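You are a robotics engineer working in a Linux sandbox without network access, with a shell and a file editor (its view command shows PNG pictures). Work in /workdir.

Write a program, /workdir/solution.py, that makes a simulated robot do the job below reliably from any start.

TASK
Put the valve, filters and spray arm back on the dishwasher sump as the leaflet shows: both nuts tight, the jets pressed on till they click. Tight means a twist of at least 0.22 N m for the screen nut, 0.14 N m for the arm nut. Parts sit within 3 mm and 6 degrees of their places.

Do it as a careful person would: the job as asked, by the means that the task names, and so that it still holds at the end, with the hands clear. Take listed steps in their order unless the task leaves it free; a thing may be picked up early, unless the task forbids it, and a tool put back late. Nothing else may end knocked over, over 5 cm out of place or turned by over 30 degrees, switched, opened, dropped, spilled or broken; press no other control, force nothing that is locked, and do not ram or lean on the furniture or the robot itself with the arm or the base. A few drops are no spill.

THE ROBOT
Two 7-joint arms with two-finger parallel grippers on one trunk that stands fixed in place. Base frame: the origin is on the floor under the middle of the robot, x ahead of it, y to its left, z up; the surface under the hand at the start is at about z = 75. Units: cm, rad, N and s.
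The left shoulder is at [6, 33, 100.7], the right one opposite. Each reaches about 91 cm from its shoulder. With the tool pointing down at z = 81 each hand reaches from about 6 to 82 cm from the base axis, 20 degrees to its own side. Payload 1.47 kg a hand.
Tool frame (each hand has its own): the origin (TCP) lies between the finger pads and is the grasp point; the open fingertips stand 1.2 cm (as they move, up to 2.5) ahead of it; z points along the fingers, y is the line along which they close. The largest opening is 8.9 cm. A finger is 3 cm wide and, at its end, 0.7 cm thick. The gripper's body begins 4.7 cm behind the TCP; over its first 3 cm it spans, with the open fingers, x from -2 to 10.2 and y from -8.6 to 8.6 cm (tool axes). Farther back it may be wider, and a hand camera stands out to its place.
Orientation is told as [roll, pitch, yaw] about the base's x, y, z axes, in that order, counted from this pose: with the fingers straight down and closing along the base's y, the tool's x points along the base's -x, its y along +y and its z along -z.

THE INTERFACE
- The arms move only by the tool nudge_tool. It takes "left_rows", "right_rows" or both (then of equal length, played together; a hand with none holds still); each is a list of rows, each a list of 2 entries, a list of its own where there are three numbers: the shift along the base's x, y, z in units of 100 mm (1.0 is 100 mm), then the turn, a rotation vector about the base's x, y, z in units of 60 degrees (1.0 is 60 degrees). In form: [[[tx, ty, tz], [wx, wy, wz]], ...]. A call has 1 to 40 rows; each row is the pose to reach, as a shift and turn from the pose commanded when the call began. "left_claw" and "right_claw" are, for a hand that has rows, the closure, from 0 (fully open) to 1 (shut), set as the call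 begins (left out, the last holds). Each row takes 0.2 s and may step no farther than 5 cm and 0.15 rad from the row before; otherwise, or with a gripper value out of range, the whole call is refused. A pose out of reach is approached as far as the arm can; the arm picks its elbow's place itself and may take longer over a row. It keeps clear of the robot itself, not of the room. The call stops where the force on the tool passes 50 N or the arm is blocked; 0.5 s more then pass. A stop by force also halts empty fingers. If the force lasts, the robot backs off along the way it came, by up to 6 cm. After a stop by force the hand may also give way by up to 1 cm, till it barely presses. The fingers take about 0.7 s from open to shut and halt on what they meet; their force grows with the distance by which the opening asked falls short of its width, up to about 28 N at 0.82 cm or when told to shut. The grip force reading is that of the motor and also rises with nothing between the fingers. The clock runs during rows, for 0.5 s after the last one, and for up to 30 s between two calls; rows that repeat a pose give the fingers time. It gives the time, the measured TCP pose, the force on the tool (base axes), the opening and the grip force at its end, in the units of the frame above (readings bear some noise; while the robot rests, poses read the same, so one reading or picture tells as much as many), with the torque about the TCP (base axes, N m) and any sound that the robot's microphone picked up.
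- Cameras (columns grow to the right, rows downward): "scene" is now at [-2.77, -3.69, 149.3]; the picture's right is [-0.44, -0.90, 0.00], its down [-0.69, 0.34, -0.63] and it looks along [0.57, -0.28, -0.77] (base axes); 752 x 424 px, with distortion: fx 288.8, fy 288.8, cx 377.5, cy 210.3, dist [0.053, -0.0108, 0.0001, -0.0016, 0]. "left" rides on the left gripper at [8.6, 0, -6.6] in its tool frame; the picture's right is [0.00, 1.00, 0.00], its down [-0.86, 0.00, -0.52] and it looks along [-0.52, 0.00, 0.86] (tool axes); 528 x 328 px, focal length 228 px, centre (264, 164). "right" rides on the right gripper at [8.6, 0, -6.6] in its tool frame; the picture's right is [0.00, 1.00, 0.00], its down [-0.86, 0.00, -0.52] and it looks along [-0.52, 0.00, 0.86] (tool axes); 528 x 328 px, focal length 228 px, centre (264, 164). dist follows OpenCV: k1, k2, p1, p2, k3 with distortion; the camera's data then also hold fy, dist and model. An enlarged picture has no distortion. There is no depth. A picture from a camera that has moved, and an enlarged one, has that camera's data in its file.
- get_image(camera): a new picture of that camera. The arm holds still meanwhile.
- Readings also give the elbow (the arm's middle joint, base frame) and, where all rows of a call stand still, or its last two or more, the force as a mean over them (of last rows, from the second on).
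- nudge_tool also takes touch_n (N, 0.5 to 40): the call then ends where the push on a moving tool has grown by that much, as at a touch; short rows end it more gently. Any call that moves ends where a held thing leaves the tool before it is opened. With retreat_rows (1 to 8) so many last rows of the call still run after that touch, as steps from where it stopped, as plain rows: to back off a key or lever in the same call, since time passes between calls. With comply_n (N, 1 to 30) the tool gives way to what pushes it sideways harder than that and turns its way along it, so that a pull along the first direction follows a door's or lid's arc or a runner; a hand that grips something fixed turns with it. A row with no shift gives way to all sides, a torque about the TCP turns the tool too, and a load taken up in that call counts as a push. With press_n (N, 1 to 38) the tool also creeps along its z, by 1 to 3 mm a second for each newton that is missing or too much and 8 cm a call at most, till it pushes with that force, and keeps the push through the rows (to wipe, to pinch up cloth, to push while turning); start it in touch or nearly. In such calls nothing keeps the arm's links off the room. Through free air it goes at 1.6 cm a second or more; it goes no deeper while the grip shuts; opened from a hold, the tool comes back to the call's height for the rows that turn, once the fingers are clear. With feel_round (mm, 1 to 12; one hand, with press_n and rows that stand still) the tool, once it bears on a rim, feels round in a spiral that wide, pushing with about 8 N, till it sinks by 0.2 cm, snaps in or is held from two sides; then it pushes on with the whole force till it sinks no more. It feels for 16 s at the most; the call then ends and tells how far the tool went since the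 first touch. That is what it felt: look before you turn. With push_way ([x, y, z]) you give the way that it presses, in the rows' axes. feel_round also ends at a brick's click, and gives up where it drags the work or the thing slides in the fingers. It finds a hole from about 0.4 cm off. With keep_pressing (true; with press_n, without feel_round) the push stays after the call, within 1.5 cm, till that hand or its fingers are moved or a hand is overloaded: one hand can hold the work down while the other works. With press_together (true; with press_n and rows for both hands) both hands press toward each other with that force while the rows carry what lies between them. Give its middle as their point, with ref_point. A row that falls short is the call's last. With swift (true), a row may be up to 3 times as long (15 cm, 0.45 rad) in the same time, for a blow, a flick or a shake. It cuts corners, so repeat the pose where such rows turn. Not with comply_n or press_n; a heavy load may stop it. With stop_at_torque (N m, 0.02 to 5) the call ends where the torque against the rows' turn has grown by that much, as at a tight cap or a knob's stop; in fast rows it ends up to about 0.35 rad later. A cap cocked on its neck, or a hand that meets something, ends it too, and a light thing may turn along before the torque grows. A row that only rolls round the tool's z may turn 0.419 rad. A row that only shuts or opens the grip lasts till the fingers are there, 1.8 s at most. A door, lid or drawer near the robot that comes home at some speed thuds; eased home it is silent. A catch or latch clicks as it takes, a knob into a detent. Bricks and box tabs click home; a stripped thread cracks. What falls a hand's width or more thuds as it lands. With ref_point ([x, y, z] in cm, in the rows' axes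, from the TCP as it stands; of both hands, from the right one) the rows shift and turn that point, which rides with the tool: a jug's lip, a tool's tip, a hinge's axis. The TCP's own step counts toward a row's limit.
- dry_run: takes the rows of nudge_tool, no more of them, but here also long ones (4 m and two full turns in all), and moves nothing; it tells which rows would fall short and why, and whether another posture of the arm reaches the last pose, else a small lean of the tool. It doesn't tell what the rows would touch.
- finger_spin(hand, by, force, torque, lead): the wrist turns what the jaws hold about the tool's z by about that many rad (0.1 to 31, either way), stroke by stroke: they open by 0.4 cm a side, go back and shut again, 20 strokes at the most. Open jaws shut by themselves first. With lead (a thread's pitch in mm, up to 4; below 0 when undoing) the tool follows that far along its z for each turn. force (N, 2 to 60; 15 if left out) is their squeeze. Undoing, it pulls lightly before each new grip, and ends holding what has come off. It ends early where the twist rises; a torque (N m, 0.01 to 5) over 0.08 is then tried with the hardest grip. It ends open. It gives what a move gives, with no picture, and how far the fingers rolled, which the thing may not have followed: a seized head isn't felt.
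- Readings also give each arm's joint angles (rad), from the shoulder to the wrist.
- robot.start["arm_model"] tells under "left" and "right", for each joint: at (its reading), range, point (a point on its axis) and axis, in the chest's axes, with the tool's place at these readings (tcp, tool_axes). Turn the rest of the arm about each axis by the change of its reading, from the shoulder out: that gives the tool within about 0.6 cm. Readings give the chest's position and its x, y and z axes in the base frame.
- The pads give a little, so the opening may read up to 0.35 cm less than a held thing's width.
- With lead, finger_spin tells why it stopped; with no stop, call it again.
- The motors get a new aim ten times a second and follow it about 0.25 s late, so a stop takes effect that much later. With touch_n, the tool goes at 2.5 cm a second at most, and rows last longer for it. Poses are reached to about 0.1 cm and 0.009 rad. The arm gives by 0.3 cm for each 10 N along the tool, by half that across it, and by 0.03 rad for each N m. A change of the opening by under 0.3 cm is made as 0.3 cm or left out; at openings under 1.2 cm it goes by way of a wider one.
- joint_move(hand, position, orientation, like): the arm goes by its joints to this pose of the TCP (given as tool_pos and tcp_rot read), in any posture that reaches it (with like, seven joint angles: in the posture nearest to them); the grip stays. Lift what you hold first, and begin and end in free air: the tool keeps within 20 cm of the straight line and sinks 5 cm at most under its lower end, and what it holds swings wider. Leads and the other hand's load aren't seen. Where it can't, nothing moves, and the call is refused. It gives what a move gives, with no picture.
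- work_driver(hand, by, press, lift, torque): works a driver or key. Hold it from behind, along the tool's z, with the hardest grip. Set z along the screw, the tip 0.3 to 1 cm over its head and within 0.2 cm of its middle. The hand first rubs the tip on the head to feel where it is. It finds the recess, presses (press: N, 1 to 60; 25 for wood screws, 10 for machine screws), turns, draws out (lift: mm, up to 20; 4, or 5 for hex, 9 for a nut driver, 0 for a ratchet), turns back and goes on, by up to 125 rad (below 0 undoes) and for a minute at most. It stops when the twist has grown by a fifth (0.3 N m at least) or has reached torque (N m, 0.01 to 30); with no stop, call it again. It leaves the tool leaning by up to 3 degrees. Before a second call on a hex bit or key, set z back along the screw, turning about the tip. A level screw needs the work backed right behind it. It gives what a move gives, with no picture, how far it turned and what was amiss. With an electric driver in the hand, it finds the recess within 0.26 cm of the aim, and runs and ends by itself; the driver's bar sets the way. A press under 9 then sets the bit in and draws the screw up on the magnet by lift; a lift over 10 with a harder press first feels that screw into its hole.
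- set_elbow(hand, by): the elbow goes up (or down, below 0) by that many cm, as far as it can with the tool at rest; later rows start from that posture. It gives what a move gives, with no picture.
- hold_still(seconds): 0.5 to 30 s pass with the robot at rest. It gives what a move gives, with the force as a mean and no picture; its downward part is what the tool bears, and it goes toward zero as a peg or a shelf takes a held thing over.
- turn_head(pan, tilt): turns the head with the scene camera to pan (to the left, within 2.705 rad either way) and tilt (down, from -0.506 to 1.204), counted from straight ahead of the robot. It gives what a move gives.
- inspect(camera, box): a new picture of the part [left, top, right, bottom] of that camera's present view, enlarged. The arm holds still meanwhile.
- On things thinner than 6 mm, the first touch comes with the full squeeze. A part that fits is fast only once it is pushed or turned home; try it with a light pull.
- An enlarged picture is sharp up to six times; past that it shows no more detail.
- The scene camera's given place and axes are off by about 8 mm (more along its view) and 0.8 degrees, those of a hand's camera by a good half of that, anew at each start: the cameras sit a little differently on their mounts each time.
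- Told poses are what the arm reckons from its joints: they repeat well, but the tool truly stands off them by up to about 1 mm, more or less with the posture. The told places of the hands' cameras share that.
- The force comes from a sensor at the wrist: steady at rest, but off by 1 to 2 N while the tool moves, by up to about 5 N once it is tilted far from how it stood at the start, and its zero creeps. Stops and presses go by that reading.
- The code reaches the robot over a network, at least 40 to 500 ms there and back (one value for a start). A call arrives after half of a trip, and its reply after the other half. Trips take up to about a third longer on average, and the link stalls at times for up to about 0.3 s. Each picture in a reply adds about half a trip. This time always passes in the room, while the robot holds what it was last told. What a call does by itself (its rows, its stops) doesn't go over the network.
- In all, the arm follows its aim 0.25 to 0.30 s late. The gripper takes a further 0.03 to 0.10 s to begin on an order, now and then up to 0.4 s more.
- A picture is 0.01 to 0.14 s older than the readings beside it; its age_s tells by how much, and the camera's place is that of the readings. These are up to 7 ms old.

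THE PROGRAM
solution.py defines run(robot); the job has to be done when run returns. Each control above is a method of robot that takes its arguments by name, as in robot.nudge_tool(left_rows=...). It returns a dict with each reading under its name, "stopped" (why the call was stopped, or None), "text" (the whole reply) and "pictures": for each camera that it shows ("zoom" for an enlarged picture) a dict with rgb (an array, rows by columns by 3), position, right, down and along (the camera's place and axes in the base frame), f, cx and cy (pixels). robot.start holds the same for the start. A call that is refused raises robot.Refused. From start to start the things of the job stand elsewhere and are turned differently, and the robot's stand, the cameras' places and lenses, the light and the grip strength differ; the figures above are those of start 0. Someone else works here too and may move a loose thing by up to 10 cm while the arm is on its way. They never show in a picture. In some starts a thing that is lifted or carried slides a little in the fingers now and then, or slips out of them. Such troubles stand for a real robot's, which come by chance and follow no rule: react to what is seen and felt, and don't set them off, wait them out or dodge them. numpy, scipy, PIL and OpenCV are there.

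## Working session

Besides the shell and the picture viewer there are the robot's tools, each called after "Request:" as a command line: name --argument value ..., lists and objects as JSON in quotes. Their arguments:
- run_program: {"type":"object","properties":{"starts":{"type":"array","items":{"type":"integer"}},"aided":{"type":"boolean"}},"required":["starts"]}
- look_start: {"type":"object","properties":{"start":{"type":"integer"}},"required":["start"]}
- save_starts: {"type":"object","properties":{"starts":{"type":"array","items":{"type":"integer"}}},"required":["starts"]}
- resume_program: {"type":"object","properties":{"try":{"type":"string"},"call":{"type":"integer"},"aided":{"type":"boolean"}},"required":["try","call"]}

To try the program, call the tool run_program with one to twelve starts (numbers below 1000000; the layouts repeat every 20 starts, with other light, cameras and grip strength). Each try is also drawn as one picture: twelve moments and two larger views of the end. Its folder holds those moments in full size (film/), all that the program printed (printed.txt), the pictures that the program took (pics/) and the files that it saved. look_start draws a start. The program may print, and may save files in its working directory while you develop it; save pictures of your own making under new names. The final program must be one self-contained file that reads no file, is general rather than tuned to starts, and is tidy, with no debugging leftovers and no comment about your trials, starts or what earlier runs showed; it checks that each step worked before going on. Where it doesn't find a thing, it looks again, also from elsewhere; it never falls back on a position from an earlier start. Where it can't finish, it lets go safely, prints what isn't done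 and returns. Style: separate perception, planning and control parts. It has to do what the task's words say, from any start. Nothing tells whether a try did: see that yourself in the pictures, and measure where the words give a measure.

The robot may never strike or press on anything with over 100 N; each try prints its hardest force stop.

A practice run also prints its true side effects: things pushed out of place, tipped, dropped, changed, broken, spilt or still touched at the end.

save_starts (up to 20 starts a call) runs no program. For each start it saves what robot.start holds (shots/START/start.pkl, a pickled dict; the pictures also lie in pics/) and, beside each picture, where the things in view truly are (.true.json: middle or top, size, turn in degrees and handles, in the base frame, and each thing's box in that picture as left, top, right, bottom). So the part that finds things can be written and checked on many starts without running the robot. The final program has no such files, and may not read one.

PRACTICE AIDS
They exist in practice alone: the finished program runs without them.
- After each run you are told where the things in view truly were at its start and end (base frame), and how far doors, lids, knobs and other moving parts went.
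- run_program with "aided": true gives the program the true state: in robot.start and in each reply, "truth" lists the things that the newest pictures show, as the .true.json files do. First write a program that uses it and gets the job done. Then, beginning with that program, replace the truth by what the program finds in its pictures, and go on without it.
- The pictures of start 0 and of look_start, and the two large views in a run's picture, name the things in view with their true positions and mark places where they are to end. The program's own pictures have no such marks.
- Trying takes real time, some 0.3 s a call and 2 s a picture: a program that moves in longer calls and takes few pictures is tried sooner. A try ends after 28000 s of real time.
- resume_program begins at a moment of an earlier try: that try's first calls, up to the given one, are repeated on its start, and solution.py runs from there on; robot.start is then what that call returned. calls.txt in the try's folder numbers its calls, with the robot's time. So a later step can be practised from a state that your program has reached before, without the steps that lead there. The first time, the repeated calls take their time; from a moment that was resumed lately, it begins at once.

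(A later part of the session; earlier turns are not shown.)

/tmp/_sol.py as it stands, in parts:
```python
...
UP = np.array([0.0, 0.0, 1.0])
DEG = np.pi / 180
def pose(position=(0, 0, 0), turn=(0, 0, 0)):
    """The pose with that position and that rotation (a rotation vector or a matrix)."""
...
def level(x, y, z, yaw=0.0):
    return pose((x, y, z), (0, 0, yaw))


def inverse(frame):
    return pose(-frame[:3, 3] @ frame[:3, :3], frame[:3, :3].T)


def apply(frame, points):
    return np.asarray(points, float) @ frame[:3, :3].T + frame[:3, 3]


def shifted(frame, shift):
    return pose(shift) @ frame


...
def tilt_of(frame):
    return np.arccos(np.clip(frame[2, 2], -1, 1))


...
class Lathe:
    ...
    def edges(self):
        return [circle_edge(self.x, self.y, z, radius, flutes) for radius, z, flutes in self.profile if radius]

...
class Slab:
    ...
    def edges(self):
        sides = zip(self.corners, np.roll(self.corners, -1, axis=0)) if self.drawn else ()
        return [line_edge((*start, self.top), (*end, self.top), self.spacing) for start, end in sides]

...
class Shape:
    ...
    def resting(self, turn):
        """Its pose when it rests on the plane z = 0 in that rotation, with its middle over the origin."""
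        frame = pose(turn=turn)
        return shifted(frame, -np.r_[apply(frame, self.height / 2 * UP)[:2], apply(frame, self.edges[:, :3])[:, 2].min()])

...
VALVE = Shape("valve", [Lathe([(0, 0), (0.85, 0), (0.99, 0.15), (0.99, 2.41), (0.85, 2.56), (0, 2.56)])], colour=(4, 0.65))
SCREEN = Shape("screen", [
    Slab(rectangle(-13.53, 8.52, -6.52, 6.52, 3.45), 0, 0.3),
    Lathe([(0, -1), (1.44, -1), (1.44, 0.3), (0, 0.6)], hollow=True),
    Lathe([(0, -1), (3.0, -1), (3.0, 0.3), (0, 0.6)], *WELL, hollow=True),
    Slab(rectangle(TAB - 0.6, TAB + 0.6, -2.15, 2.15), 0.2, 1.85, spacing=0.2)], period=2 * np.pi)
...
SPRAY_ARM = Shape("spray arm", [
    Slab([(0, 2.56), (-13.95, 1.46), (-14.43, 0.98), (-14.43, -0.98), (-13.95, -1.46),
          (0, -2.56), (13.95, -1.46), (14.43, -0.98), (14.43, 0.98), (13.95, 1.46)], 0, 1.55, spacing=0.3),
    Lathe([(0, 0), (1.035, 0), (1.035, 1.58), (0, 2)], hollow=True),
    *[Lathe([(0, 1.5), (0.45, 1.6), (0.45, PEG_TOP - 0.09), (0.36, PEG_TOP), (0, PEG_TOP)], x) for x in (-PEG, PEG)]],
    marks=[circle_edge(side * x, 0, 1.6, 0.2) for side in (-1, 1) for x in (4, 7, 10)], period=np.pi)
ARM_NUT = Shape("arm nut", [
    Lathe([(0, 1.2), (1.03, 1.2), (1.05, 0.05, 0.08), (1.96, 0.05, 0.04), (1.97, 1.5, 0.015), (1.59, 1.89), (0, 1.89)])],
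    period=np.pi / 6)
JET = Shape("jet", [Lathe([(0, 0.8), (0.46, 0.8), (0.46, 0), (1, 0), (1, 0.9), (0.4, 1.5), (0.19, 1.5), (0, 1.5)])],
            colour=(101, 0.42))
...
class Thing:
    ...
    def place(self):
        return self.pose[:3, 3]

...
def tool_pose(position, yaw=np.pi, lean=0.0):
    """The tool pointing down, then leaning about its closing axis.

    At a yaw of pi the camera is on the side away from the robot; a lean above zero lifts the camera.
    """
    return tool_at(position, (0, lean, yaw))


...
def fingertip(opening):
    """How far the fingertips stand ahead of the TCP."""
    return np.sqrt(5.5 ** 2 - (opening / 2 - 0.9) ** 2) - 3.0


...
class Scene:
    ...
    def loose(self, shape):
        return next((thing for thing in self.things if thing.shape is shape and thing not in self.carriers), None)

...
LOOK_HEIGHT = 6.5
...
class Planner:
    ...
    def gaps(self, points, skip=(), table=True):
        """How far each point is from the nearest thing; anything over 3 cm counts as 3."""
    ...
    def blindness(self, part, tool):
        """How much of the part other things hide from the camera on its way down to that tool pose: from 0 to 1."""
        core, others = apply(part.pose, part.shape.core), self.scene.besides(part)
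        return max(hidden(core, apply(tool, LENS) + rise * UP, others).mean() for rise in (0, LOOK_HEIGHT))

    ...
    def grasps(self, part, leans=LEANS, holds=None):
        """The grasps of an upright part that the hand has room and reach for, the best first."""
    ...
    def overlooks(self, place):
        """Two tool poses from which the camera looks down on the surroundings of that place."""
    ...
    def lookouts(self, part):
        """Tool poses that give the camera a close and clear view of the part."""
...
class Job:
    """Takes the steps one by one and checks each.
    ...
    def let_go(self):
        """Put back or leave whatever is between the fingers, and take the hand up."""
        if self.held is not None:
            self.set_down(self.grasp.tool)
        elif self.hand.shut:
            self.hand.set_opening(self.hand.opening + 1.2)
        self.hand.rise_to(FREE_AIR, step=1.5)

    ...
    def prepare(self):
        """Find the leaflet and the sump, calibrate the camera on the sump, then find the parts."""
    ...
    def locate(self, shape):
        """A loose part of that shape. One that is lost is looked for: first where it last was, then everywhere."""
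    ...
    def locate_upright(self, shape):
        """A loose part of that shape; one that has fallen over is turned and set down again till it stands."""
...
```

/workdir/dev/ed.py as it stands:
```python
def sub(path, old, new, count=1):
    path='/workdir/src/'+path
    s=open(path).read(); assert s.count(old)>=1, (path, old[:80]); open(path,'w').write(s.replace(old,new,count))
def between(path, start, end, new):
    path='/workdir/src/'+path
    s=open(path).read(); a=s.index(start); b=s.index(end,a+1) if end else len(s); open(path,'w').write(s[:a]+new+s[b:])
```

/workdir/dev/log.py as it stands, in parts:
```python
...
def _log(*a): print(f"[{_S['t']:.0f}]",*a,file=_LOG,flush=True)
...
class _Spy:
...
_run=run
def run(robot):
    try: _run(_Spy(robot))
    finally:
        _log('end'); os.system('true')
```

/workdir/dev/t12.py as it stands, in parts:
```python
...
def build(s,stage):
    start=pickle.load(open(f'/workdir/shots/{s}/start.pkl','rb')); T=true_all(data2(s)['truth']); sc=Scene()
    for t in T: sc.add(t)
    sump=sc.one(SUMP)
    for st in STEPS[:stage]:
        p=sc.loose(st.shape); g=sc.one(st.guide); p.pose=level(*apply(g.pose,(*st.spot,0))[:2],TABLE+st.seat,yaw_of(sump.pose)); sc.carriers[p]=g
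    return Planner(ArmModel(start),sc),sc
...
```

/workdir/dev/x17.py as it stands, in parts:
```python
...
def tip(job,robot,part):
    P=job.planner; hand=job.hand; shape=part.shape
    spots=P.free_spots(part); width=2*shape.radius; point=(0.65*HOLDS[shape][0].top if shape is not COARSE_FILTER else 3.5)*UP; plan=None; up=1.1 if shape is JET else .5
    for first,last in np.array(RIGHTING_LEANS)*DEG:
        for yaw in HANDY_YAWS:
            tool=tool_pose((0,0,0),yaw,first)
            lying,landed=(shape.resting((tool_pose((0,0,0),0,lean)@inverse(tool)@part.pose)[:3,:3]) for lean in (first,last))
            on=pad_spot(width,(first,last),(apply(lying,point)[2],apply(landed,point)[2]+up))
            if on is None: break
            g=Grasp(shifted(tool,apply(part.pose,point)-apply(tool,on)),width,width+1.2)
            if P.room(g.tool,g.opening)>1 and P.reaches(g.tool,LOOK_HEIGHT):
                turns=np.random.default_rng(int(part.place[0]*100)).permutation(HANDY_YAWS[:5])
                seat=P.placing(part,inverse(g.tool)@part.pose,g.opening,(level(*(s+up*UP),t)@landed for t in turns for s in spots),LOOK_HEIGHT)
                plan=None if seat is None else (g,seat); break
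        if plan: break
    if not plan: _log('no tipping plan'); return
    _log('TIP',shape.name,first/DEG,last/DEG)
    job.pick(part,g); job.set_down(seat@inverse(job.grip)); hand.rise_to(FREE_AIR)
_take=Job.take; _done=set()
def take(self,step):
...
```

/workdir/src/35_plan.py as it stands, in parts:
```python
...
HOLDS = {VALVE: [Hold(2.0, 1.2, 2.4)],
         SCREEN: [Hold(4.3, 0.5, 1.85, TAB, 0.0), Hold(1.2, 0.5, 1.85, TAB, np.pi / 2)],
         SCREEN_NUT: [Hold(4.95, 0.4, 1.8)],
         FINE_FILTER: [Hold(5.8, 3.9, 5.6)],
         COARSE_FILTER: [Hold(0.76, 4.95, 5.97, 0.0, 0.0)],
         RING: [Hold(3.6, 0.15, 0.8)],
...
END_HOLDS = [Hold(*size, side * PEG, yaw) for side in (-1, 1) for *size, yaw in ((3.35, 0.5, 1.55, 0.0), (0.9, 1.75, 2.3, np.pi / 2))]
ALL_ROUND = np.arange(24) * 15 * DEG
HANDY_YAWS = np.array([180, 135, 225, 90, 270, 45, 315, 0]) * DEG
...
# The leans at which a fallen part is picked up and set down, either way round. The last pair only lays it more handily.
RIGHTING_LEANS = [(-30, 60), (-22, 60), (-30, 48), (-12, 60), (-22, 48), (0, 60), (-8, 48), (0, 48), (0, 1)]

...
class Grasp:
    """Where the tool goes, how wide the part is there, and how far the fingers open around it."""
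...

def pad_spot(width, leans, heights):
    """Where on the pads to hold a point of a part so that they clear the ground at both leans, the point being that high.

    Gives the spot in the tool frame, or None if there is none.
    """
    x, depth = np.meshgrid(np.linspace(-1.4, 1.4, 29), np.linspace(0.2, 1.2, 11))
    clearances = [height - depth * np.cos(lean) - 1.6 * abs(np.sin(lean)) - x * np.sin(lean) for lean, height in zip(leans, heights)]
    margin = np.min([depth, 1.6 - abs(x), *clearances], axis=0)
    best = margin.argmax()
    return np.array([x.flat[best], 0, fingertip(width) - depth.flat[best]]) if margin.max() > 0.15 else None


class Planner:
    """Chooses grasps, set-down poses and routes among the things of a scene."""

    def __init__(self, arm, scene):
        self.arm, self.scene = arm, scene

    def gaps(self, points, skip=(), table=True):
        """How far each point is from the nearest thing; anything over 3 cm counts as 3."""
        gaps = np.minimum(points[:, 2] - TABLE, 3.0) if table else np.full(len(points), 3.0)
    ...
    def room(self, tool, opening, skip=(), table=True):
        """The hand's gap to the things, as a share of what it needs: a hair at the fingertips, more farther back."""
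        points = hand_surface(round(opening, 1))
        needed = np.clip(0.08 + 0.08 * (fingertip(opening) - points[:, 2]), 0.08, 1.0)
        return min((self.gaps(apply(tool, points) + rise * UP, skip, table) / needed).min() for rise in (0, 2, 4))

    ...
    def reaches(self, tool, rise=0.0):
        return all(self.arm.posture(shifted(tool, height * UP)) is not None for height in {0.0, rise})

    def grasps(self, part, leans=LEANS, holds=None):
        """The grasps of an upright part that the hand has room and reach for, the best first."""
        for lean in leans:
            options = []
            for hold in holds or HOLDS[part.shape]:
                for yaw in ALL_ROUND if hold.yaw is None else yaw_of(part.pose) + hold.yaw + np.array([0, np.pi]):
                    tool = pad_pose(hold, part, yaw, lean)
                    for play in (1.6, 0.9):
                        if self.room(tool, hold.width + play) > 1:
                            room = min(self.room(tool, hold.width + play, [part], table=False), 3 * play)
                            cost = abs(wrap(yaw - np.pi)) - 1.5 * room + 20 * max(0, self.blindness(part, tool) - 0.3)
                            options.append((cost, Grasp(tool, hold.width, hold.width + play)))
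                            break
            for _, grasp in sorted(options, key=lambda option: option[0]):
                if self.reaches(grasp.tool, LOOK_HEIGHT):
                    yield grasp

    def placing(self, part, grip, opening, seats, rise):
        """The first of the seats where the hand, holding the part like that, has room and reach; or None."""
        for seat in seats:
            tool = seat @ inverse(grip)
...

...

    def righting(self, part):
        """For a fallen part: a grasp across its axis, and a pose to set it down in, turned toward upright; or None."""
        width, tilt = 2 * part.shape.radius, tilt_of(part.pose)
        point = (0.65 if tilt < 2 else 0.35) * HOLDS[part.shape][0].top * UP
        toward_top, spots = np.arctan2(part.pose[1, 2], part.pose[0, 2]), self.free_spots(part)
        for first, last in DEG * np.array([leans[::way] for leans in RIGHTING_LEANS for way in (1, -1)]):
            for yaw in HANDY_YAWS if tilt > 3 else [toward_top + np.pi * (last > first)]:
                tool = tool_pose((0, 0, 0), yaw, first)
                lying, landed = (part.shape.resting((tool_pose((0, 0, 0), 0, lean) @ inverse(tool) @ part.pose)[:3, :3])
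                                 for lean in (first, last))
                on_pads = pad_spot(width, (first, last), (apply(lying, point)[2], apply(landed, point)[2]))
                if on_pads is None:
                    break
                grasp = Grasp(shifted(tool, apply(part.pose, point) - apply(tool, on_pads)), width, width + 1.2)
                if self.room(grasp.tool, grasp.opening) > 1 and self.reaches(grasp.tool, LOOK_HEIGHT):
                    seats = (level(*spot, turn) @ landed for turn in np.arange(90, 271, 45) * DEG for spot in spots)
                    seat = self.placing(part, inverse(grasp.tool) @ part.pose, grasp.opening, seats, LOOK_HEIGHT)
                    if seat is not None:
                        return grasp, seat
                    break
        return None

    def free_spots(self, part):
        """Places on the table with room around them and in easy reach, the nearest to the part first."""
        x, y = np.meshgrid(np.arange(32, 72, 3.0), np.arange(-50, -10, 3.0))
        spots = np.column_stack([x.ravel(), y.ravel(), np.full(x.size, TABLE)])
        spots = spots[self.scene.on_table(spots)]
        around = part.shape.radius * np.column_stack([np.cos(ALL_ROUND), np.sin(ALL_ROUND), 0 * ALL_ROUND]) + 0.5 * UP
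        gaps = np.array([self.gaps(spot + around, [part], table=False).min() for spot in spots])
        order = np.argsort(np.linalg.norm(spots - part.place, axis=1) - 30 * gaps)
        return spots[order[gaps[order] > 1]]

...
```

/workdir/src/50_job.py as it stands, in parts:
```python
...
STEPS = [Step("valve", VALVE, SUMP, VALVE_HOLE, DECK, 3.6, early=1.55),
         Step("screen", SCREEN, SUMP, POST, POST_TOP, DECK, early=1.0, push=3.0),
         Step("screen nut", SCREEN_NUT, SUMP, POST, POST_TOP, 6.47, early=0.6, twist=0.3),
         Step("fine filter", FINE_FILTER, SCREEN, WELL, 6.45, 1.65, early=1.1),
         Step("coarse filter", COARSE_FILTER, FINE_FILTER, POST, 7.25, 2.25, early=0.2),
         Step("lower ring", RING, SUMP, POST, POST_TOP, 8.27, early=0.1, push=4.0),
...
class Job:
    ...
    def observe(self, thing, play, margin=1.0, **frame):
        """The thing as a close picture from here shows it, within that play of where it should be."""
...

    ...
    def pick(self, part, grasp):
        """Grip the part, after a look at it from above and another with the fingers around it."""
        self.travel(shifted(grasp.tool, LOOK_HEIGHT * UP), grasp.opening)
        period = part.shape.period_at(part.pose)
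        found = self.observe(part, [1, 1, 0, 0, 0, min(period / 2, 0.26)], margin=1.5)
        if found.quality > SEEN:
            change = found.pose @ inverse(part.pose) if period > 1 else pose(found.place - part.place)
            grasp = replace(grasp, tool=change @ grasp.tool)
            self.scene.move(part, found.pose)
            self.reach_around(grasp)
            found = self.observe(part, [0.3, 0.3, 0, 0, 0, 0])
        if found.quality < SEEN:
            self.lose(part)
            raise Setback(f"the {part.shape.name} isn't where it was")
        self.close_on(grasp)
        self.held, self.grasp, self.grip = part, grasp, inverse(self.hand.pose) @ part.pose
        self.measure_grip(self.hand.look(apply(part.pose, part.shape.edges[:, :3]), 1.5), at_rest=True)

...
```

```bash
cd /workdir && sed -n '18,60p' runs/037_start16/log.txt | cut -c1-130 | grep -v "None$" | head -30; echo; sed -n '18,2000p' runs/037_start7/log.txt | grep -E "TIP|DROP|SETBACK|examine|set_down|take |check_seat .* q|truth.* (1[0-9][0-9]|[1-9][0-9])$|search jet 0" | cut -c1-110 | awk '{$1=$1};1' | head -110
```

```text
[94] TIP valve -29.999999999999996 59.99999999999999
[94] pick valve
[130]   fit001 pick valve q 0.78 d [0.03 0.08 0.  ] at [ 43.16 -11.04  75.  ] yaw 0.0 tilt 0.0
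[138]   fit002 pick valve q 0.62 d [-0.08 -0.07  0.  ] at [ 43.08 -11.11  75.  ] yaw 0.0 tilt 0.0
[140]      close_on -> None [44.22 -9.98 78.31] [   0.  -30. -135.] F [ 0.3 -0.7  0.2] w 1.97
[142]   fit003 grip valve q 0.47 d [ 0.03 -0.02  0.04] at [ 43.19 -11.06  75.04] yaw -0.0 tilt 0.2
[142] set_down
[142]         truth check valve [ 46.9 -38.   78.6] 91.0 90
[149]         truth check valve [ 46.9 -38.   76.1] 91.0 90
[153]      through [ 45.01 -37.96  77.6 ] F [ 0.3 -0.2  0.6] w 1.97 ['stopped in row 17 (right hand): TOUCH']
[159] take valve
[159] check_seat valve
[167]   search valve 0.41 [ 46.65 -37.93  75.  ] tilt 0
[167] examine valve
[173]   search valve 0.29 [ 46.79 -37.94  75.  ] tilt 0
[173]   search valve 0.64 [ 45.72 -37.96  75.99] tilt 90
[173] !! SETBACK the valve can't be stood up
[173] recover
[180]      through [ 48.94 -35.66 106.13] F [ 0.4 -0.2  0.2] w 8.87 []
[185]      swing -> True [ 55.98 -32.05 115.98] [  0.   0. -90.] F [-0.1 -0.3  0.2] w 8.87
[209]   fit004 follow_sump sump q 0.68 d [-0.02  0.03  0.  ] at [ 69.53 -24.94  75.1 ] yaw 0.3 tilt 0.0
[214]   fit005 follow_sump sump q 0.70 d [ 0.01 -0.01  0.  ] at [ 69.55 -24.98  75.1 ] yaw 0.3 tilt 0.0
[214]   fit006 take_stock screen q 0.81 d [-0.06  0.03  0.  ] at [ 91.96 -28.18  75.  ] yaw 114.5 tilt 0.0
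[214]   fit007 take_stock spray arm q 0.38 d [-0.01  0.05  0.  ] at [ 69.43 -11.33  75.  ] yaw 178.1 tilt 0.0
[214]   fit008 take_stock coarse filter q 0.60 d [0.02 0.01 0.  ] at [ 53.23 -40.78  75.  ] yaw 1.3 tilt 0.0
[214]   fit009 take_stock screen nut q 0.70 d [ 0.   -0.01  0.  ] at [ 44.91 -24.67  75.  ] yaw 13.7 tilt 0.0
[214]   fit010 take_stock fine filter q 0.71 d [-0.02 -0.02  0.  ] at [ 49.96 -33.16  75.  ] yaw 0.0 tilt 0.0
[214]   fit011 take_stock ring q 0.76 d [0.   0.01 0.  ] at [ 48.73 -11.43  75.  ] yaw 0.0 tilt 0.0
[214]   fit012 take_stock ring q 0.71 d [-0.    0.01  0.  ] at [ 30.1  -10.11  75.  ] yaw 0.0 tilt 0.0
[214]   fit013 take_stock jet q 0.45 d [ 0.   -0.03  0.  ] at [ 38.06 -35.55  75.  ] yaw 0.0 tilt 0.0

[92] TIP valve -29.999999999999996 59.99999999999999
[137] set_down
[137] truth check valve [ 55.9 -47. 78.3] 135.0 90
[144] truth check valve [ 56. -47. 76.1] 135.0 90
[153] take valve
[162] examine valve
[182] set_down
[208] examine valve
[245] take screen
[331] take screen nut
[358] DROP screen nut [-3.5 -3.5 0. ]
[361] !! SETBACK test drop
[394] take screen nut
[400] fit048 check_seat screen nut q 0.15 d [ 0.1 -0.04 -0.15] at [ 64.63 -30.04 81.92] yaw -4.5 tilt 0.0
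[407] examine screen nut
[591] take fine filter
[615] DROP fine filter [0. 0. 0.]
[618] !! SETBACK test drop
[651] take fine filter
[656] fit070 check_seat fine filter q 0.60 d [-0.03 0.13 0.02] at [ 55.81 -30. 76.67] yaw 0.1 tilt 0.0
[658] take coarse filter
[686] DROP coarse filter [0. 0. 0.]
[690] !! SETBACK test drop
[722] take coarse filter
[728] fit085 check_seat coarse filter q 0.47 d [-0.05 0.04 -0.05] at [ 55.79 -30.09 77.2 ] yaw 0.9 tilt 0.
[730] take lower ring
[753] DROP lower ring [0. 0. 0.]
[756] !! SETBACK test drop
[788] take lower ring
[794] fit099 check_seat ring q 0.66 d [ 0.01 -0.01 0.03] at [ 64.53 -30.01 83.3 ] yaw 0.1 tilt 0.0
[795] take spray arm
[860] take upper ring
[886] DROP upper ring [-3.5 3.5 0. ]
[886] truth thrust ring [ 60.3 -19.9 75.4] -148.0 180
[889] !! SETBACK test drop
[920] take upper ring
[924] fit120 check_seat ring q 0.13 d [ 0. 0.02 -0.03] at [ 64.53 -29.98 85.67] yaw 0.1 tilt 0.0
[931] examine ring
[961] truth thrust ring [ 64.5 -30. 88.8] 122.0 179
[965] truth thrust ring [ 64.5 -30. 88. ] 122.0 179
[969] truth thrust ring [ 64.5 -30. 87.7] 122.0 179
[971] truth thrust ring [ 64.5 -30. 86.2] 122.0 179
[978] TIP arm nut -29.999999999999996 59.99999999999999
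[996] set_down
[996] truth arm nut [ 53. -16.9 79.3] 45.0 90
[1002] truth arm nut [ 53. -16.9 77.3] 45.0 90
[1005] truth arm nut [ 53.2 -16.7 77. ] 45.0 90
[1010] take arm nut
[1019] examine arm nut
[1054] set_down
[1054] truth arm nut [ 52.7 -15.7 83.9] -116.0 29
[1085] examine arm nut
[1250] TIP jet -12.0 59.99999999999999
[1267] set_down
[1267] truth spray jet [ 50.1 -16.9 79.3] -23.0 72
[1273] truth spray jet [ 50.1 -17. 76.9] -23.0 72
[1277] truth spray jet [ 50.7 -15.8 75.8] 10.0 134
[1282] take first jet
[1296] search jet 0.39 [ 50.7 -16.21 75. ] tilt 0
[1296] examine jet
[1301] search jet 0.36 [ 50.57 -16.46 76. ] tilt 90
[1301] search jet 0.64 [ 50.75 -16.35 76.34] tilt 135
[1301] search jet 0.29 [ 50.78 -16.01 76.5 ] tilt 180
[1322] set_down
[1322] truth spray jet [ 50.8 -16.2 82.7] -150.0 76
[1331] truth spray jet [ 50.1 -17. 78.3] 176.0 63
[1333] truth spray jet [ 50.1 -16.9 76.2] 176.0 63
[1337] truth spray jet [ 50.5 -18.7 75.7] -139.0 180
[1350] search jet 0.48 [ 50.47 -18.69 75. ] tilt 0
[1350] examine jet
[1354] search jet 0.39 [ 50.41 -18.74 75. ] tilt 0
[1354] search jet 0.39 [ 50.26 -19.21 76. ] tilt 90
[1354] search jet 0.39 [ 50.59 -18.74 76.34] tilt 135
[1354] search jet 0.77 [ 50.52 -18.75 76.5 ] tilt 180
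[1372] set_down
[1372] truth spray jet [ 50. -17. 78.] 76.0 107
[1384] truth spray jet [ 49.9 -18.1 75.7] 68.0 180
[1397] search jet 0.45 [ 49.84 -18.16 75. ] tilt 0
[1397] examine jet
[1401] search jet 0.38 [ 49.77 -18.09 75. ] tilt 0
[1401] search jet 0.37 [ 49.59 -18.54 76. ] tilt 90
[1401] search jet 0.39 [ 50.17 -18.21 76.34] tilt 135
[1401] search jet 0.77 [ 49.89 -18.1 76.5 ] tilt 180
[1418] set_down
[1443] search jet 0.49 [ 49.98 -18.06 75. ] tilt 0
[1443] examine jet
[1448] search jet 0.38 [ 49.95 -18.12 75. ] tilt 0
[1448] search jet 0.38 [ 49.88 -17.64 76. ] tilt 90
[1448] search jet 0.39 [ 50.14 -18.09 76.34] tilt 135
[1448] search jet 0.77 [ 50.07 -18.12 76.5 ] tilt 180
[1467] set_down
[1479] truth spray jet [ 49.8 -17.3 75.8] 161.0 135
[1492] search jet 0.37 [ 49.66 -16.96 75. ] tilt 0
[1492] examine jet
[1496] search jet 0.36 [ 49.54 -16.67 76. ] tilt 90
[1496] search jet 0.72 [ 49.71 -16.79 76.34] tilt 135
[1496] search jet 0.26 [ 49.78 -17.12 76.5 ] tilt 180
[1517] set_down
[1517] truth spray jet [ 44.4 -16.9 82.3] 19.0 134
[1526] truth spray jet [ 44. -17. 77.8] -26.0 134
[1530] truth spray jet [ 43.9 -17. 75.8] -26.0 134
[1546] search jet 0.39 [ 43.87 -17.43 75. ] tilt 0
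[1546] examine jet
[1550] search jet 0.39 [ 43.74 -17.64 76. ] tilt 90
[1550] search jet 0.66 [ 43.91 -17.52 76.34] tilt 135
[1550] search jet 0.28 [ 43.95 -17.17 76.5 ] tilt 180
[1571] set_down
[1571] truth spray jet [ 49.4 -16.1 82.8] -128.0 81
[1588] truth spray jet [ 50. -18.8 75.7] 135.0 180
[1600] search jet 0.50 [ 49.87 -18.76 75. ] tilt 0
```

```bash
cd /workdir && python3 - <<'EOF'
exec(open('/workdir/dev/ed.py').read())
between('35_plan.py', 'def pad_spot(', 'class Planner', '''def pad_spot(width, leans, heights):
    """Where on the pads to hold a point of a part that is picked up at one lean and set down at another.

    heights are the point's over the ground each time. Gives the spot in the tool frame, and the fall left at the end.
    """
    x, depth = np.meshgrid(np.linspace(-1.4, 1.4, 29), np.linspace(0.2, 1.2, 11))
    before, after = (height - depth * np.cos(lean) - 1.6 * abs(np.sin(lean)) - x * np.sin(lean)
                     for lean, height in zip(leans, heights))
    falls = np.where(before > 0.15, np.maximum(0.15 - after, 0), np.inf)
    best = (np.min([depth, 1.6 - abs(x), before, after], axis=0) - falls).argmax()
    return np.array([x.flat[best], 0, fingertip(width) - depth.flat[best]]), falls.flat[best]


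''')
between('35_plan.py', '    def righting(self, part):', '    def free_spots(', '''    def righting(self, part):
        """For a fallen part: a grasp across its axis, and a pose to let it go in, turned toward upright; or None."""
        width, tilt = 2 * part.shape.radius, tilt_of(part.pose)
        share, most_fall = (0.65, 0.2) if tilt < 2 else (0.35, 1.5)
        point = share * HOLDS[part.shape][0].top * UP
        toward_top, spots = np.arctan2(part.pose[1, 2], part.pose[0, 2]), self.free_spots(part)
        for first, last in DEG * np.array([leans[::way] for leans in RIGHTING_LEANS for way in (1, -1)]):
            for yaw in HANDY_YAWS if tilt > 3 else [toward_top + np.pi * (last > first)]:
                tool = tool_pose((0, 0, 0), yaw, first)
                lying, landed = (part.shape.resting((tool_pose((0, 0, 0), 0, lean) @ inverse(tool) @ part.pose)[:3, :3])
                                 for lean in (first, last))
                on_pads, fall = pad_spot(width, (first, last), (apply(lying, point)[2], apply(landed, point)[2]))
                tool = shifted(tool, apply(part.pose, point) - apply(tool, on_pads))
                opening = next((width + play for play in PLAYS if self.room(tool, width + play) > 1), None)
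                if fall < most_fall and opening and self.reaches(tool, LOOK_HEIGHT):
                    seats = (level(*spot + fall * UP, turn) @ landed for turn in np.arange(90, 271, 45) * DEG for spot in spots)
                    seat = self.placing(part, inverse(tool) @ part.pose, opening, seats, LOOK_HEIGHT)
                    if seat is not None:
                        return Grasp(tool, width, opening), seat
                    break
        return None

''')
sub('35_plan.py', 'for play in (1.6, 0.9):', 'for play in PLAYS:')
sub('35_plan.py', 'ALL_ROUND = ', 'PLAYS = (1.6, 0.9)   # how much wider than the part the fingers may open\nALL_ROUND = ')
sub('35_plan.py', 'RIGHTING_LEANS = [(-30, 60),', 'RIGHTING_LEANS = [(-34, 64), (-30, 60),')
s=open('/workdir/dev/x17.py').read()
s=s[:s.index("_take=Job.take")]
s=s.replace("on=pad_spot(width,(first,last),(apply(lying,point)[2],apply(landed,point)[2]+up))\n            if on is None: break","on,up=pad_spot(width,(first,last),(apply(lying,point)[2],apply(landed,point)[2]))\n            if up>1.5: break")
s+='''
def run(robot):
    job=Job(_Spy(robot)); job.prepare()
    for shape in (SCREEN,SPRAY_ARM): pass
    for shape in (JET,ARM_NUT,JET,VALVE):
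        try:
            tip(job,robot,job.locate(shape)); job.locate_upright(shape); _log('UPRIGHT')
        except Setback as e: _log('!! SETBACK',e); job.let_go(); job.lost.clear()
'''
open('/workdir/dev/x18.py','w').write(s)
EOF
export OMP_NUM_THREADS=1 OPENBLAS_NUM_THREADS=1; (timeout 550 python3 dev/t12.py 7 > /tmp/a.txt 2>&1 &) ; timeout 550 python3 dev/t12.py 16; sleep 15; cat /tmp/a.txt; dev/mk.sh dev/x18.py
```

```text
16 valve         90 [ 43. -11.] spots 57: | -22>60 y90 1s | -22>60 y90 1s | -22>60 y90 1s | -12>60 y90 1s
16 screen nut    90 [ 45. -25.] spots 43: | 0>60 y90 1s | -34>64 y90 1s | 60>-30 y90 0s | -12>60 y90 1s
16 fine filter   90 [ 50. -33.] spots 49: | 0>60 y90 1s | 0>60 y90 1s | 60>-30 y90 0s | -22>60 y90 2s
16 coarse filter 90 [ 53. -41.] spots 59: | -30>60 y90 1s | 0>60 y90 1s | 64>-34 y90 0s | 1>0 y90 1s
16 arm nut       90 [ 36. -29.] spots 87: | -34>64 y90 2s | -22>60 y90 2s | -34>64 y90 2s | -34>64 y90 2s
16 arm nut       180 [ 36. -29.] spots 87: | -34>64 y90 2s
16 jet           90 [ 29. -25.] spots 96: | -12>60 y90 2s | 0>60 y90 2s | -12>60 y90 2s | -12>60 y90 2s
16 jet           135 [ 29. -25.] spots 96: | -34>64 y90 2s | 0>60 y90 2s | 0>60 y90 2s | -30>60 y90 2s
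16 jet           180 [ 29. -25.] spots 96: | -34>64 y90 2s
7 valve         90 [ 42. -16.] spots 66: | -22>60 y180 3s | -22>60 y180 3s | -22>60 y180 3s | 0>60 y180 4s
7 screen nut    90 [ 43. -36.] spots 50: | 0>60 y180 3s | -34>64 y180 2s | -12>60 y180 2s | -30>60 y180 3s
7 fine filter   90 [ 41. -49.] spots 47: | -34>64 y180 3s | -34>64 y180 3s | -34>64 y180 3s | -34>64 y180 3s
7 coarse filter 90 [ 26. -40.] spots 58: | -34>64 y180 4s | -34>64 y180 4s | NONE 1s | -34>64 y180 4s
7 arm nut       90 [ 34. -16.] spots 80: | -34>64 y90 1s | -34>64 y90 1s | -34>64 y90 1s | -34>64 y90 1s
7 arm nut       180 [ 34. -16.] spots 80: | -34>64 y90 1s
ok
```

Request:
run_program --starts '[7,16]' --aided true

```text
start 7: the program ran to its end; ended at 339 s after 141 calls; force stops 0; side effects: none; picture: runs/038_start7/film.png
truly, at the start (base frame, cm): check valve middle [41.8, -15.5, 76.3], turned 119.0 degrees; filter screen middle [85.8, -31.8, 75.9], turned 96.0 degrees; fine filter middle [40.7, -49.2, 77.8], turned 15.0 degrees; coarse filter middle [26.5, -39.9, 78.0], turned 107.0 degrees; thrust ring middle [33.9, -27.1, 75.4], turned 93.0 degrees; spray arm middle [61.1, -17.8, 76.1], turned -179.0 degrees; thrust ring middle [27.0, -15.8, 75.4], turned 160.0 degrees; screen nut middle [42.8, -35.6, 75.9], turned 22.0 degrees; arm nut middle [34.1, -16.2, 76.0], turned 85.0 degrees; spray jet middle [31.5, -21.4, 75.7], turned 36.0 degrees; spray jet middle [35.6, -42.8, 75.7], turned -76.0 degrees; dishwasher leaflet middle [73.9, -61.7, 88.3], turned -159.0 degrees; dishwasher sump middle [62.0, -32.2, 81.4], turned -180.0 degrees
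truly, at the end (base frame, cm): check valve middle [50.0, -40.8, 76.3], turned -12.0 degrees; filter screen middle [85.8, -31.8, 75.9], turned 96.0 degrees; fine filter middle [34.0, -51.1, 77.8], turned 14.0 degrees; coarse filter middle [26.5, -39.9, 78.0], turned 107.0 degrees; thrust ring middle [33.9, -27.1, 75.4], turned 93.0 degrees; spray arm middle [61.1, -17.8, 76.1], turned -179.0 degrees; thrust ring middle [27.0, -15.8, 75.4], turned 160.0 degrees; screen nut middle [42.8, -35.6, 75.9], turned 22.0 degrees; arm nut middle [34.1, -16.2, 76.0], turned 85.0 degrees; spray jet middle [60.3, -48.9, 75.7], turned 7.0 degrees; spray jet middle [54.0, -50.8, 75.7], turned -39.0 degrees; dishwasher sump middle [62.0, -32.2, 81.4], turned -180.0 degrees; dishwasher leaflet middle [73.9, -61.7, 88.3], turned -159.0 degrees

start 16: the program ran to its end; ended at 489 s after 204 calls; force stops 0; side effects: none; picture: runs/038_start16/film.png
truly, at the start (base frame, cm): check valve middle [43.1, -11.0, 76.3], turned 99.0 degrees; filter screen middle [93.0, -30.5, 75.9], turned -66.0 degrees; fine filter middle [49.9, -33.2, 77.8], turned 166.0 degrees; coarse filter middle [53.1, -40.8, 78.0], turned 2.0 degrees; thrust ring middle [48.7, -11.4, 75.4], turned 127.0 degrees; spray arm middle [69.4, -11.3, 76.1], turned 178.0 degrees; thrust ring middle [30.1, -10.0, 75.4], turned -151.0 degrees; screen nut middle [44.8, -24.6, 75.9], turned 29.0 degrees; arm nut middle [36.5, -28.7, 76.0], turned -41.0 degrees; spray jet middle [28.6, -25.1, 75.7], turned -63.0 degrees; spray jet middle [38.1, -35.5, 75.7], turned 169.0 degrees; dishwasher leaflet middle [65.8, -58.3, 88.3], turned 175.0 degrees; dishwasher sump middle [67.0, -27.2, 81.4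], turned -180.0 degrees
truly, at the end (base frame, cm): check valve middle [37.9, -10.9, 76.3], turned -34.0 degrees; filter screen middle [93.0, -30.5, 75.9], turned -66.0 degrees; fine filter middle [49.9, -33.2, 77.8], turned 166.0 degrees; coarse filter middle [53.1, -40.8, 78.0], turned 2.0 degrees; thrust ring middle [48.5, -11.4, 75.4], turned 127.0 degrees; spray arm middle [69.4, -11.3, 76.1], turned 178.0 degrees; thrust ring middle [30.1, -10.0, 75.4], turned -151.0 degrees; screen nut middle [44.8, -24.6, 75.9], turned 29.0 degrees; arm nut middle [50.0, -20.1, 76.0], turned -15.0 degrees; spray jet middle [51.8, -12.1, 75.8], turned -127.0 degrees; dishwasher sump middle [67.0, -27.2, 81.4], turned -180.0 degrees
```

```bash
cd /workdir && for s in 7 16; do echo == $s; sed -n '18,2000p' runs/038_start$s/log.txt | grep -E "TIP|UPRIGHT|SETBACK|set_down|no tip|truth" | cut -c1-110 | awk '{$1=$1};1' | head -70; done; ls runs/038_start16/film
```

```text
== 7
[92] TIP jet -22.0 59.99999999999999
[138] set_down
[138] truth spray jet [ 62. -47.1 79.5] 79.0 82
[145] truth spray jet [ 62. -47.1 77.4] 79.0 82
[150] truth spray jet [ 59.3 -47.9 76. ] 49.0 90
[167] !! SETBACK the jet can't be stood up
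[172] TIP arm nut -34.0 64.0
[187] !! SETBACK the arm nut isn't where it was
[191] TIP jet -22.0 59.99999999999999
[191] truth fine filter [ 34.3 -51. 77.8] 14.0 0
[197] truth fine filter [ 34. -51.1 77.8] 14.0 0
[208] set_down
[208] truth spray jet [ 55.9 -47. 79.4] -50.0 82
[214] truth spray jet [ 56. -47. 77.3] -50.0 82
[218] truth spray jet [ 54. -50.8 75.7] -39.0 0
[237] UPRIGHT
[237] TIP valve -34.0 64.0
[262] set_down
[262] truth check valve [ 59. -44. 78.1] 138.0 99
[269] truth check valve [ 59. -43.9 76.2] 137.0 99
[273] truth spray jet [ 60.3 -48.9 75.7] 7.0 180
[308] set_down
[308] truth check valve [ 50.2 -41.3 83. ] -6.0 4
[317] truth check valve [ 50. -41.1 78.4] -12.0 8
[319] truth check valve [ 50. -41. 76.4] -12.0 8
[339] UPRIGHT
== 16
[96] TIP jet -22.0 59.99999999999999
[145] set_down
[145] truth spray jet [ 52.9 -14. 79.5] -146.0 82
[151] truth spray jet [ 52.9 -14. 77.2] -146.0 82
[155] truth spray jet [ 51.6 -12.2 75.8] -131.0 135
[176] !! SETBACK the jet can't be stood up
[182] TIP arm nut -34.0 64.0
[200] set_down
[200] truth arm nut [ 50. -20. 78.9] 179.0 99
[207] truth arm nut [ 50. -20. 77.] 179.0 99
[211] truth arm nut [ 49.3 -20.4 76.9] -180.0 90
[256] set_down
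[256] truth arm nut [ 50.3 -19.5 82.8] 10.0 5
[265] truth arm nut [ 50. -20. 78.2] -15.0 9
[267] truth arm nut [ 50. -20. 76.3] -15.0 9
[271] truth arm nut [ 50. -20.1 76. ] -15.0 0
[289] UPRIGHT
[289] TIP jet -22.0 59.99999999999999
[312] set_down
[312] truth spray jet [ 38. -11. 79.4] -41.0 82
[318] truth spray jet [ 37.9 -11. 77.3] -41.0 82
[322] truth spray jet [ 35.9 -12.4 75.8] -37.0 135
[362] set_down
[368] truth spray jet [ 51.4 -12.4 75.8] -134.0 134
[372] truth spray jet [ 52.7 -13.6 75.7] -168.0 0
[390] UPRIGHT
[390] TIP valve -34.0 64.0
[409] set_down
[409] truth check valve [ 41. -11.1 78. ] 141.0 99
[414] truth check valve [ 41. -11. 76.1] 141.0 99
[457] set_down
[457] truth check valve [ 37.9 -11.1 78.3] -34.0 8
[466] truth check valve [ 37.9 -11.1 76.4] -34.0 8
[488] UPRIGHT
00_0s.png
01_24s.png
02_75s.png
03_95s.png
04_151s.png
05_182s.png
06_207s.png
07_245s.png
08_299s.png
09_357s.png
10_422s.png
11_489s.png
```

```bash
cd /workdir && awk -F'[][]' '$2>=160 && $2<=200' runs/038_start7/log.txt | cut -c1-170; awk '$1>=165 && $1<=200' runs/038_start7/trace.txt | cut -c1-150; python3 -c "
import cv2,numpy as np
ims=[cv2.imread(f'runs/038_start7/ov/{i:03d}.jpg') for i in (4,5)]
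cv2.imwrite('pics/a.png',np.hstack(ims))"
```

```text
[162]   search jet 0.35 [ 58.95 -47.72  75.  ] tilt 0
[162] examine jet
[167]   search jet None
[167]   search jet 0.60 [ 58.76 -47.44  76.  ] tilt 90
[167]   search jet 0.32 [ 58.95 -47.54  76.34] tilt 135
[167]   search jet None
[167]   search jet None
[167]   search jet None
[167]   search jet None
[167]   search jet None
[167] !! SETBACK the jet can't be stood up
[172] TIP arm nut -34.0 64.0
[172] pick arm nut
[181]   fit004 pick arm nut q 0.72 d [0.01 0.03 0.  ] at [ 34.19 -16.24  75.  ] yaw 9.3 tilt 0.0
[187]   fit005 pick arm nut q 0.25 d [ 0.05 -0.07  0.  ] at [ 34.24 -16.31  75.  ] yaw 9.3 tilt 0.0
[187] !! SETBACK the arm nut isn't where it was
[191] TIP jet -22.0 59.99999999999999
[191] pick jet
[191]         truth fine filter [ 34.3 -51.   77.8] 14.0 0
[197]         truth fine filter [ 34.  -51.1  77.8] 14.0 0
[198]   fit006 pick jet q 0.81 d [-0.    0.16  0.  ] at [ 35.65 -42.76  75.  ] yaw 0.0 tilt 0.0
165.8 through 1 57.127 -47.721 86.09 -0.027 -0.129 -0.01 -0.113 0.374 -0.043 -0.1 -1.1 -0.5 8.88
166.8 examine 1 57.127 -47.721 86.09 -0.027 -0.079 -0.02 -0.17 0.374 0.062 0.0 -1.3 -0.7 8.88
172.1 through 1 57.127 -47.721 99.0 -0.037 -0.039 0.02 -0.17 0.374 0.062 0.2 -1.3 -0.6 8.88
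179.8 through 1 34.699 -16.782 84.63 0.011 0.062 0.03 -0.205 -0.071 0.167 0.3 0.8 0.4 5.21
180.8 observe 1 34.699 -16.782 84.63 0.021 0.042 0.05 -0.205 -0.071 0.167 0.2 0.8 0.6 5.21
182.5 settle 1 34.707 -16.752 84.68 0.013 0.012 -0.01 -0.205 -0.071 0.167 0.2 0.8 0.6 5.21
185.9 through 1 34.72 -16.74 78.13 0.0 0.03 0.02 0.067 -0.067 -0.064 0.5 0.8 0.9 5.21
187.0 observe 1 34.72 -16.74 78.13 -0.02 0.03 0.03 0.067 -0.067 -0.064 0.5 0.8 0.9 5.21
190.8 through 1 34.72 -16.74 99.0 -0.05 0.04 0.02 -0.013 -0.148 0.051 0.4 0.6 0.3 5.21
197.2 through 1 35.602 -42.969 84.591 0.078 -0.071 -0.021 -0.045 0.12 -0.01 -0.8 0.3 1.2 3.2
198.2 observe 1 35.602 -42.969 84.591 0.078 -0.051 -0.011 -0.045 0.12 -0.01 -0.7 0.4 1.2 3.2
199.9 settle 1 35.602 -42.811 84.58 0.038 -0.079 0.01 -0.045 0.12 -0.01 -0.5 0.3 1.0 3.2
```

View /workdir/pics/a.png

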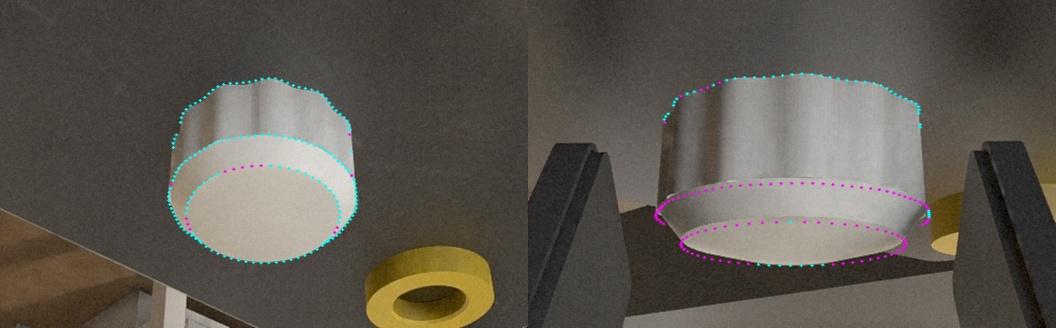

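```bash
cd /workdir && python3 - <<'EOF'
exec(open('/workdir/dev/ed.py').read())
sub('50_job.py','found = self.observe(part, [0.3, 0.3, 0, 0, 0, 0])','found = self.observe(part, [0.3, 0.3, 0.15, 0, 0, 0])')
EOF
cat > dev/t14.py <<'EOF'
exec(open('/workdir/dev/t12.py').read().split('rng=')[0])
rng=np.random.default_rng(int(sys.argv[1]))
for s in map(int,sys.argv[1:]):
    line=f'{s}:'
    for stage,st in enumerate(STEPS):
        if stage in (7,10): continue
        P,sc=build(s,stage); part=sc.loose(st.shape); home=part.pose.copy()
        for k in range(3):
            for _ in range(50):
                a=rng.uniform(0,6.3); part.pose=shifted(home,(k>0)*rng.uniform(5,10)*np.array([np.cos(a),np.sin(a),0]))
                if P.gaps(apply(part.pose,part.shape.edges[:,:3]),[part],table=False).min()>.5: break
            else: continue
            n=len(list(islice(P.lookouts(part),2))); o=len(P.overlooks(part.middle))
            g=next(P.grasps(part),None); b=-1 if g is None else P.blindness(part,g.tool)
            if n<1 or o<1 or b>.4 or (g is None): line+=f' | {st.name} k{k} {part.place[:2].round()} look{n} over{o} blind {b:.1f}'
    print(line,flush=True)
EOF
export OMP_NUM_THREADS=1 OPENBLAS_NUM_THREADS=1; (timeout 570 python3 dev/t14.py 0 1 2 3 4 5 6 7 8 9 > /tmp/a.txt 2>&1 &) ; timeout 570 python3 dev/t14.py 10 11 12 13 14 15 16 17 18 19; cat /tmp/a.txt
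```

```text
10: | spray arm k0 [ 60. -21.] look2 over2 blind -1.0
11: | spray arm k0 [ 64. -12.] look2 over2 blind -1.0 | spray arm k1 [ 71. -13.] look2 over2 blind -1.0
12: | screen k2 [ 96. -22.] look2 over2 blind -1.0 | spray arm k0 [ 66. -12.] look2 over2 blind -1.0
13: | screen k1 [ 95. -19.] look2 over2 blind -1.0 | screen k2 [ 95. -15.] look2 over2 blind -1.0 | spray arm k0 [ 66. -11.] look2 over2 blind -1.0
14: | screen k1 [101. -32.] look1 over2 blind -1.0 | spray arm k0 [ 68. -22.] look2 over2 blind -1.0 | spray arm k1 [ 77. -23.] look2 over2 blind -1.0
15: | valve k1 [ 37. -45.] look2 over2 blind -1.0 | spray arm k0 [ 60. -21.] look2 over2 blind -1.0
16: | spray arm k0 [ 69. -11.] look2 over2 blind -1.0 | spray arm k2 [ 64. -13.] look2 over2 blind -1.0
17: | screen k1 [ 95. -21.] look2 over2 blind -1.0 | screen k2 [ 96. -34.] look2 over2 blind -1.0 | spray arm k0 [ 66. -11.] look2 over2 blind -1.0 | spray arm k1 [ 71. -11.] look2 over2 blind -1.0
18: | spray arm k0 [ 63. -16.] look2 over2 blind -1.0
19: | spray arm k1 [ 56. -17.] look2 over2 blind -1.0 | spray arm k2 [ 57. -19.] look2 over2 blind -1.0
0: | spray arm k1 [ 64. -24.] look2 over2 blind -1.0
1: | valve k2 [ 41. -24.] look2 over2 blind 0.9 | spray arm k0 [ 68. -13.] look2 over2 blind -1.0 | spray arm k2 [ 74. -14.] look2 over2 blind -1.0
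2: | screen k1 [ 96. -37.] look2 over2 blind -1.0 | spray arm k0 [ 67. -17.] look2 over2 blind -1.0 | spray arm k1 [ 72. -18.] look2 over2 blind -1.0
3: | spray arm k0 [ 62. -17.] look2 over2 blind -1.0 | spray arm k2 [ 72. -18.] look2 over2 blind -1.0
4: | screen k1 [ 99. -31.] look1 over2 blind -1.0 | spray arm k0 [ 63. -11.] look2 over2 blind -1.0 | spray arm k2 [ 59. -14.] look2 over2 blind -1.0
5:
6: | screen k1 [ 97. -22.] look2 over2 blind -1.0 | screen k2 [ 97. -34.] look2 over2 blind -1.0 | lower ring k0 [ 50. -27.] look2 over2 blind 0.8 | spray arm k0 [ 65. -12.] look2 over2 blind -1.0 | spray arm k2 [ 71. -14.] look2 over2 blind -1.0
7: | screen k1 [ 95. -34.] look2 over2 blind -1.0 | spray arm k0 [ 61. -18.] look2 over2 blind -1.0 | spray arm k2 [ 55. -19.] look2 over2 blind -1.0
8: | valve k2 [ 39. -35.] look2 over2 blind 1.0 | spray arm k0 [ 61. -17.] look2 over2 blind -1.0 | spray arm k2 [ 53. -18.] look2 over2 blind -1.0
```

```bash
cd /workdir && grep -l "drag_aside" runs/0{26,27,28,29,31,32,36}_*/log.txt | tr '\n' ' '; echo; grep -H "SETBACK" runs/02[4-9]_*/log.txt runs/03[12]_*/log.txt | sed 's/log.txt//; s/runs.//' | cut -c1-110 | grep -v "no valve"
```

```text
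runs/027_start6/log.txt runs/028_start1/log.txt runs/028_start10/log.txt runs/028_start11/log.txt runs/028_start12/log.txt runs/028_start2/log.txt runs/028_start3/log.txt runs/028_start4/log.txt runs/028_start8/log.txt runs/029_start13/log.txt runs/029_start14/log.txt runs/029_start15/log.txt runs/029_start16/log.txt runs/029_start17/log.txt runs/029_start18/log.txt runs/029_start7/log.txt runs/031_start37/log.txt runs/032_start21/log.txt runs/032_start22/log.txt runs/032_start23/log.txt runs/032_start24/log.txt runs/032_start26/log.txt runs/032_start27/log.txt runs/032_start35/log.txt runs/032_start36/log.txt runs/036_start3/log.txt 
024_start1/:[221] !! SETBACK the hand has no room to grip the screen
024_start1/:[221] !! SETBACK the hand has no room to grip the screen
024_start1/:[221] !! SETBACK the hand has no room to grip the screen
024_start1/:[221] !! SETBACK the hand has no room to grip the screen
024_start1/:[221] !! SETBACK the hand has no room to grip the screen
024_start1/:[221] !! SETBACK the hand has no room to grip the screen
024_start1/:[221] !! SETBACK the hand has no room to grip the screen
024_start1/:[221] !! SETBACK the hand has no room to grip the screen
024_start5/:[230] !! SETBACK the hand has no room to grip the screen
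024_start5/:[230] !! SETBACK the hand has no room to grip the screen
024_start5/:[230] !! SETBACK the hand has no room to grip the screen
024_start5/:[230] !! SETBACK the hand has no room to grip the screen
024_start5/:[230] !! SETBACK the hand has no room to grip the screen
024_start5/:[230] !! SETBACK the hand has no room to grip the screen
024_start5/:[230] !! SETBACK the hand has no room to grip the screen
024_start5/:[230] !! SETBACK the hand has no room to grip the screen
026_start1/:[315] !! SETBACK the screen doesn't go in
026_start1/:[458] !! SETBACK the screen doesn't go in
026_start1/:[600] !! SETBACK the screen doesn't go in
026_start1/:[741] !! SETBACK the screen doesn't go in
026_start1/:[884] !! SETBACK the screen doesn't go in
026_start1/:[1025] !! SETBACK the screen doesn't go in
026_start1/:[1161] !! SETBACK the screen doesn't go in
026_start1/:[1296] !! SETBACK the screen doesn't go in
026_start5/:[448] !! SETBACK the fine filter slipped out of the fingers
026_start5/:[470] !! SETBACK the fine filter slipped out of the fingers
026_start5/:[523] !! SETBACK the hand has no room to put in the coarse filter
026_start5/:[523] !! SETBACK the hand has no room to put in the coarse filter
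026_start5/:[523] !! SETBACK the hand has no room to put in the coarse filter
026_start5/:[523] !! SETBACK the hand has no room to put in the coarse filter
026_start5/:[523] !! SETBACK the hand has no room to put in the coarse filter
026_start5/:[523] !! SETBACK the hand has no room to put in the coarse filter
026_start5/:[523] !! SETBACK the hand has no room to put in the coarse filter
026_start5/:[523] !! SETBACK the hand has no room to put in the coarse filter
027_start1/:[613] !! SETBACK the lower ring doesn't go in
027_start1/:[640] !! SETBACK the fingers didn't get hold
027_start1/:[652] !! SETBACK the fingers didn't get hold
027_start1/:[666] !! SETBACK the fingers didn't get hold
027_start1/:[679] !! SETBACK the fingers didn't get hold
027_start1/:[694] !! SETBACK the fingers didn't get hold
027_start1/:[708] !! SETBACK the fingers didn't get hold
027_start1/:[722] !! SETBACK the fingers didn't get hold
028_start12/:[221] !! SETBACK the fingers didn't get hold
028_start12/:[222] !! SETBACK the screen nut isn't where it was
028_start12/:[694] !! SETBACK the arm nut isn't screwed home
028_start7/:[193] !! SETBACK the screen isn't to be seen on the post
028_start7/:[197] !! SETBACK the screen isn't to be seen on the post
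028_start7/:[200] !! SETBACK the screen isn't to be seen on the post
028_start7/:[202] !! SETBACK the screen isn't to be seen on the post
028_start7/:[204] !! SETBACK the screen isn't to be seen on the post
028_start7/:[207] !! SETBACK the screen isn't to be seen on the post
028_start7/:[209] !! SETBACK the screen isn't to be seen on the post
028_start7/:[212] !! SETBACK the screen isn't to be seen on the post
029_start15/:[870] !! SETBACK the second jet doesn't snap on
029_start16/:[509] !! SETBACK the spray arm isn't where it was
029_start16/:[1001] !! SETBACK the second jet doesn't snap on
031_start37/:[381] !! SETBACK the screen doesn't line up with the sump
032_start23/:[167] !! SETBACK the screen slipped out of the fingers
032_start24/:[135] !! SETBACK the valve isn't where it was
032_start29/:[256] !! SETBACK the screen nut isn't where it was
032_start35/:[189] !! SETBACK the sump isn't where it was
```

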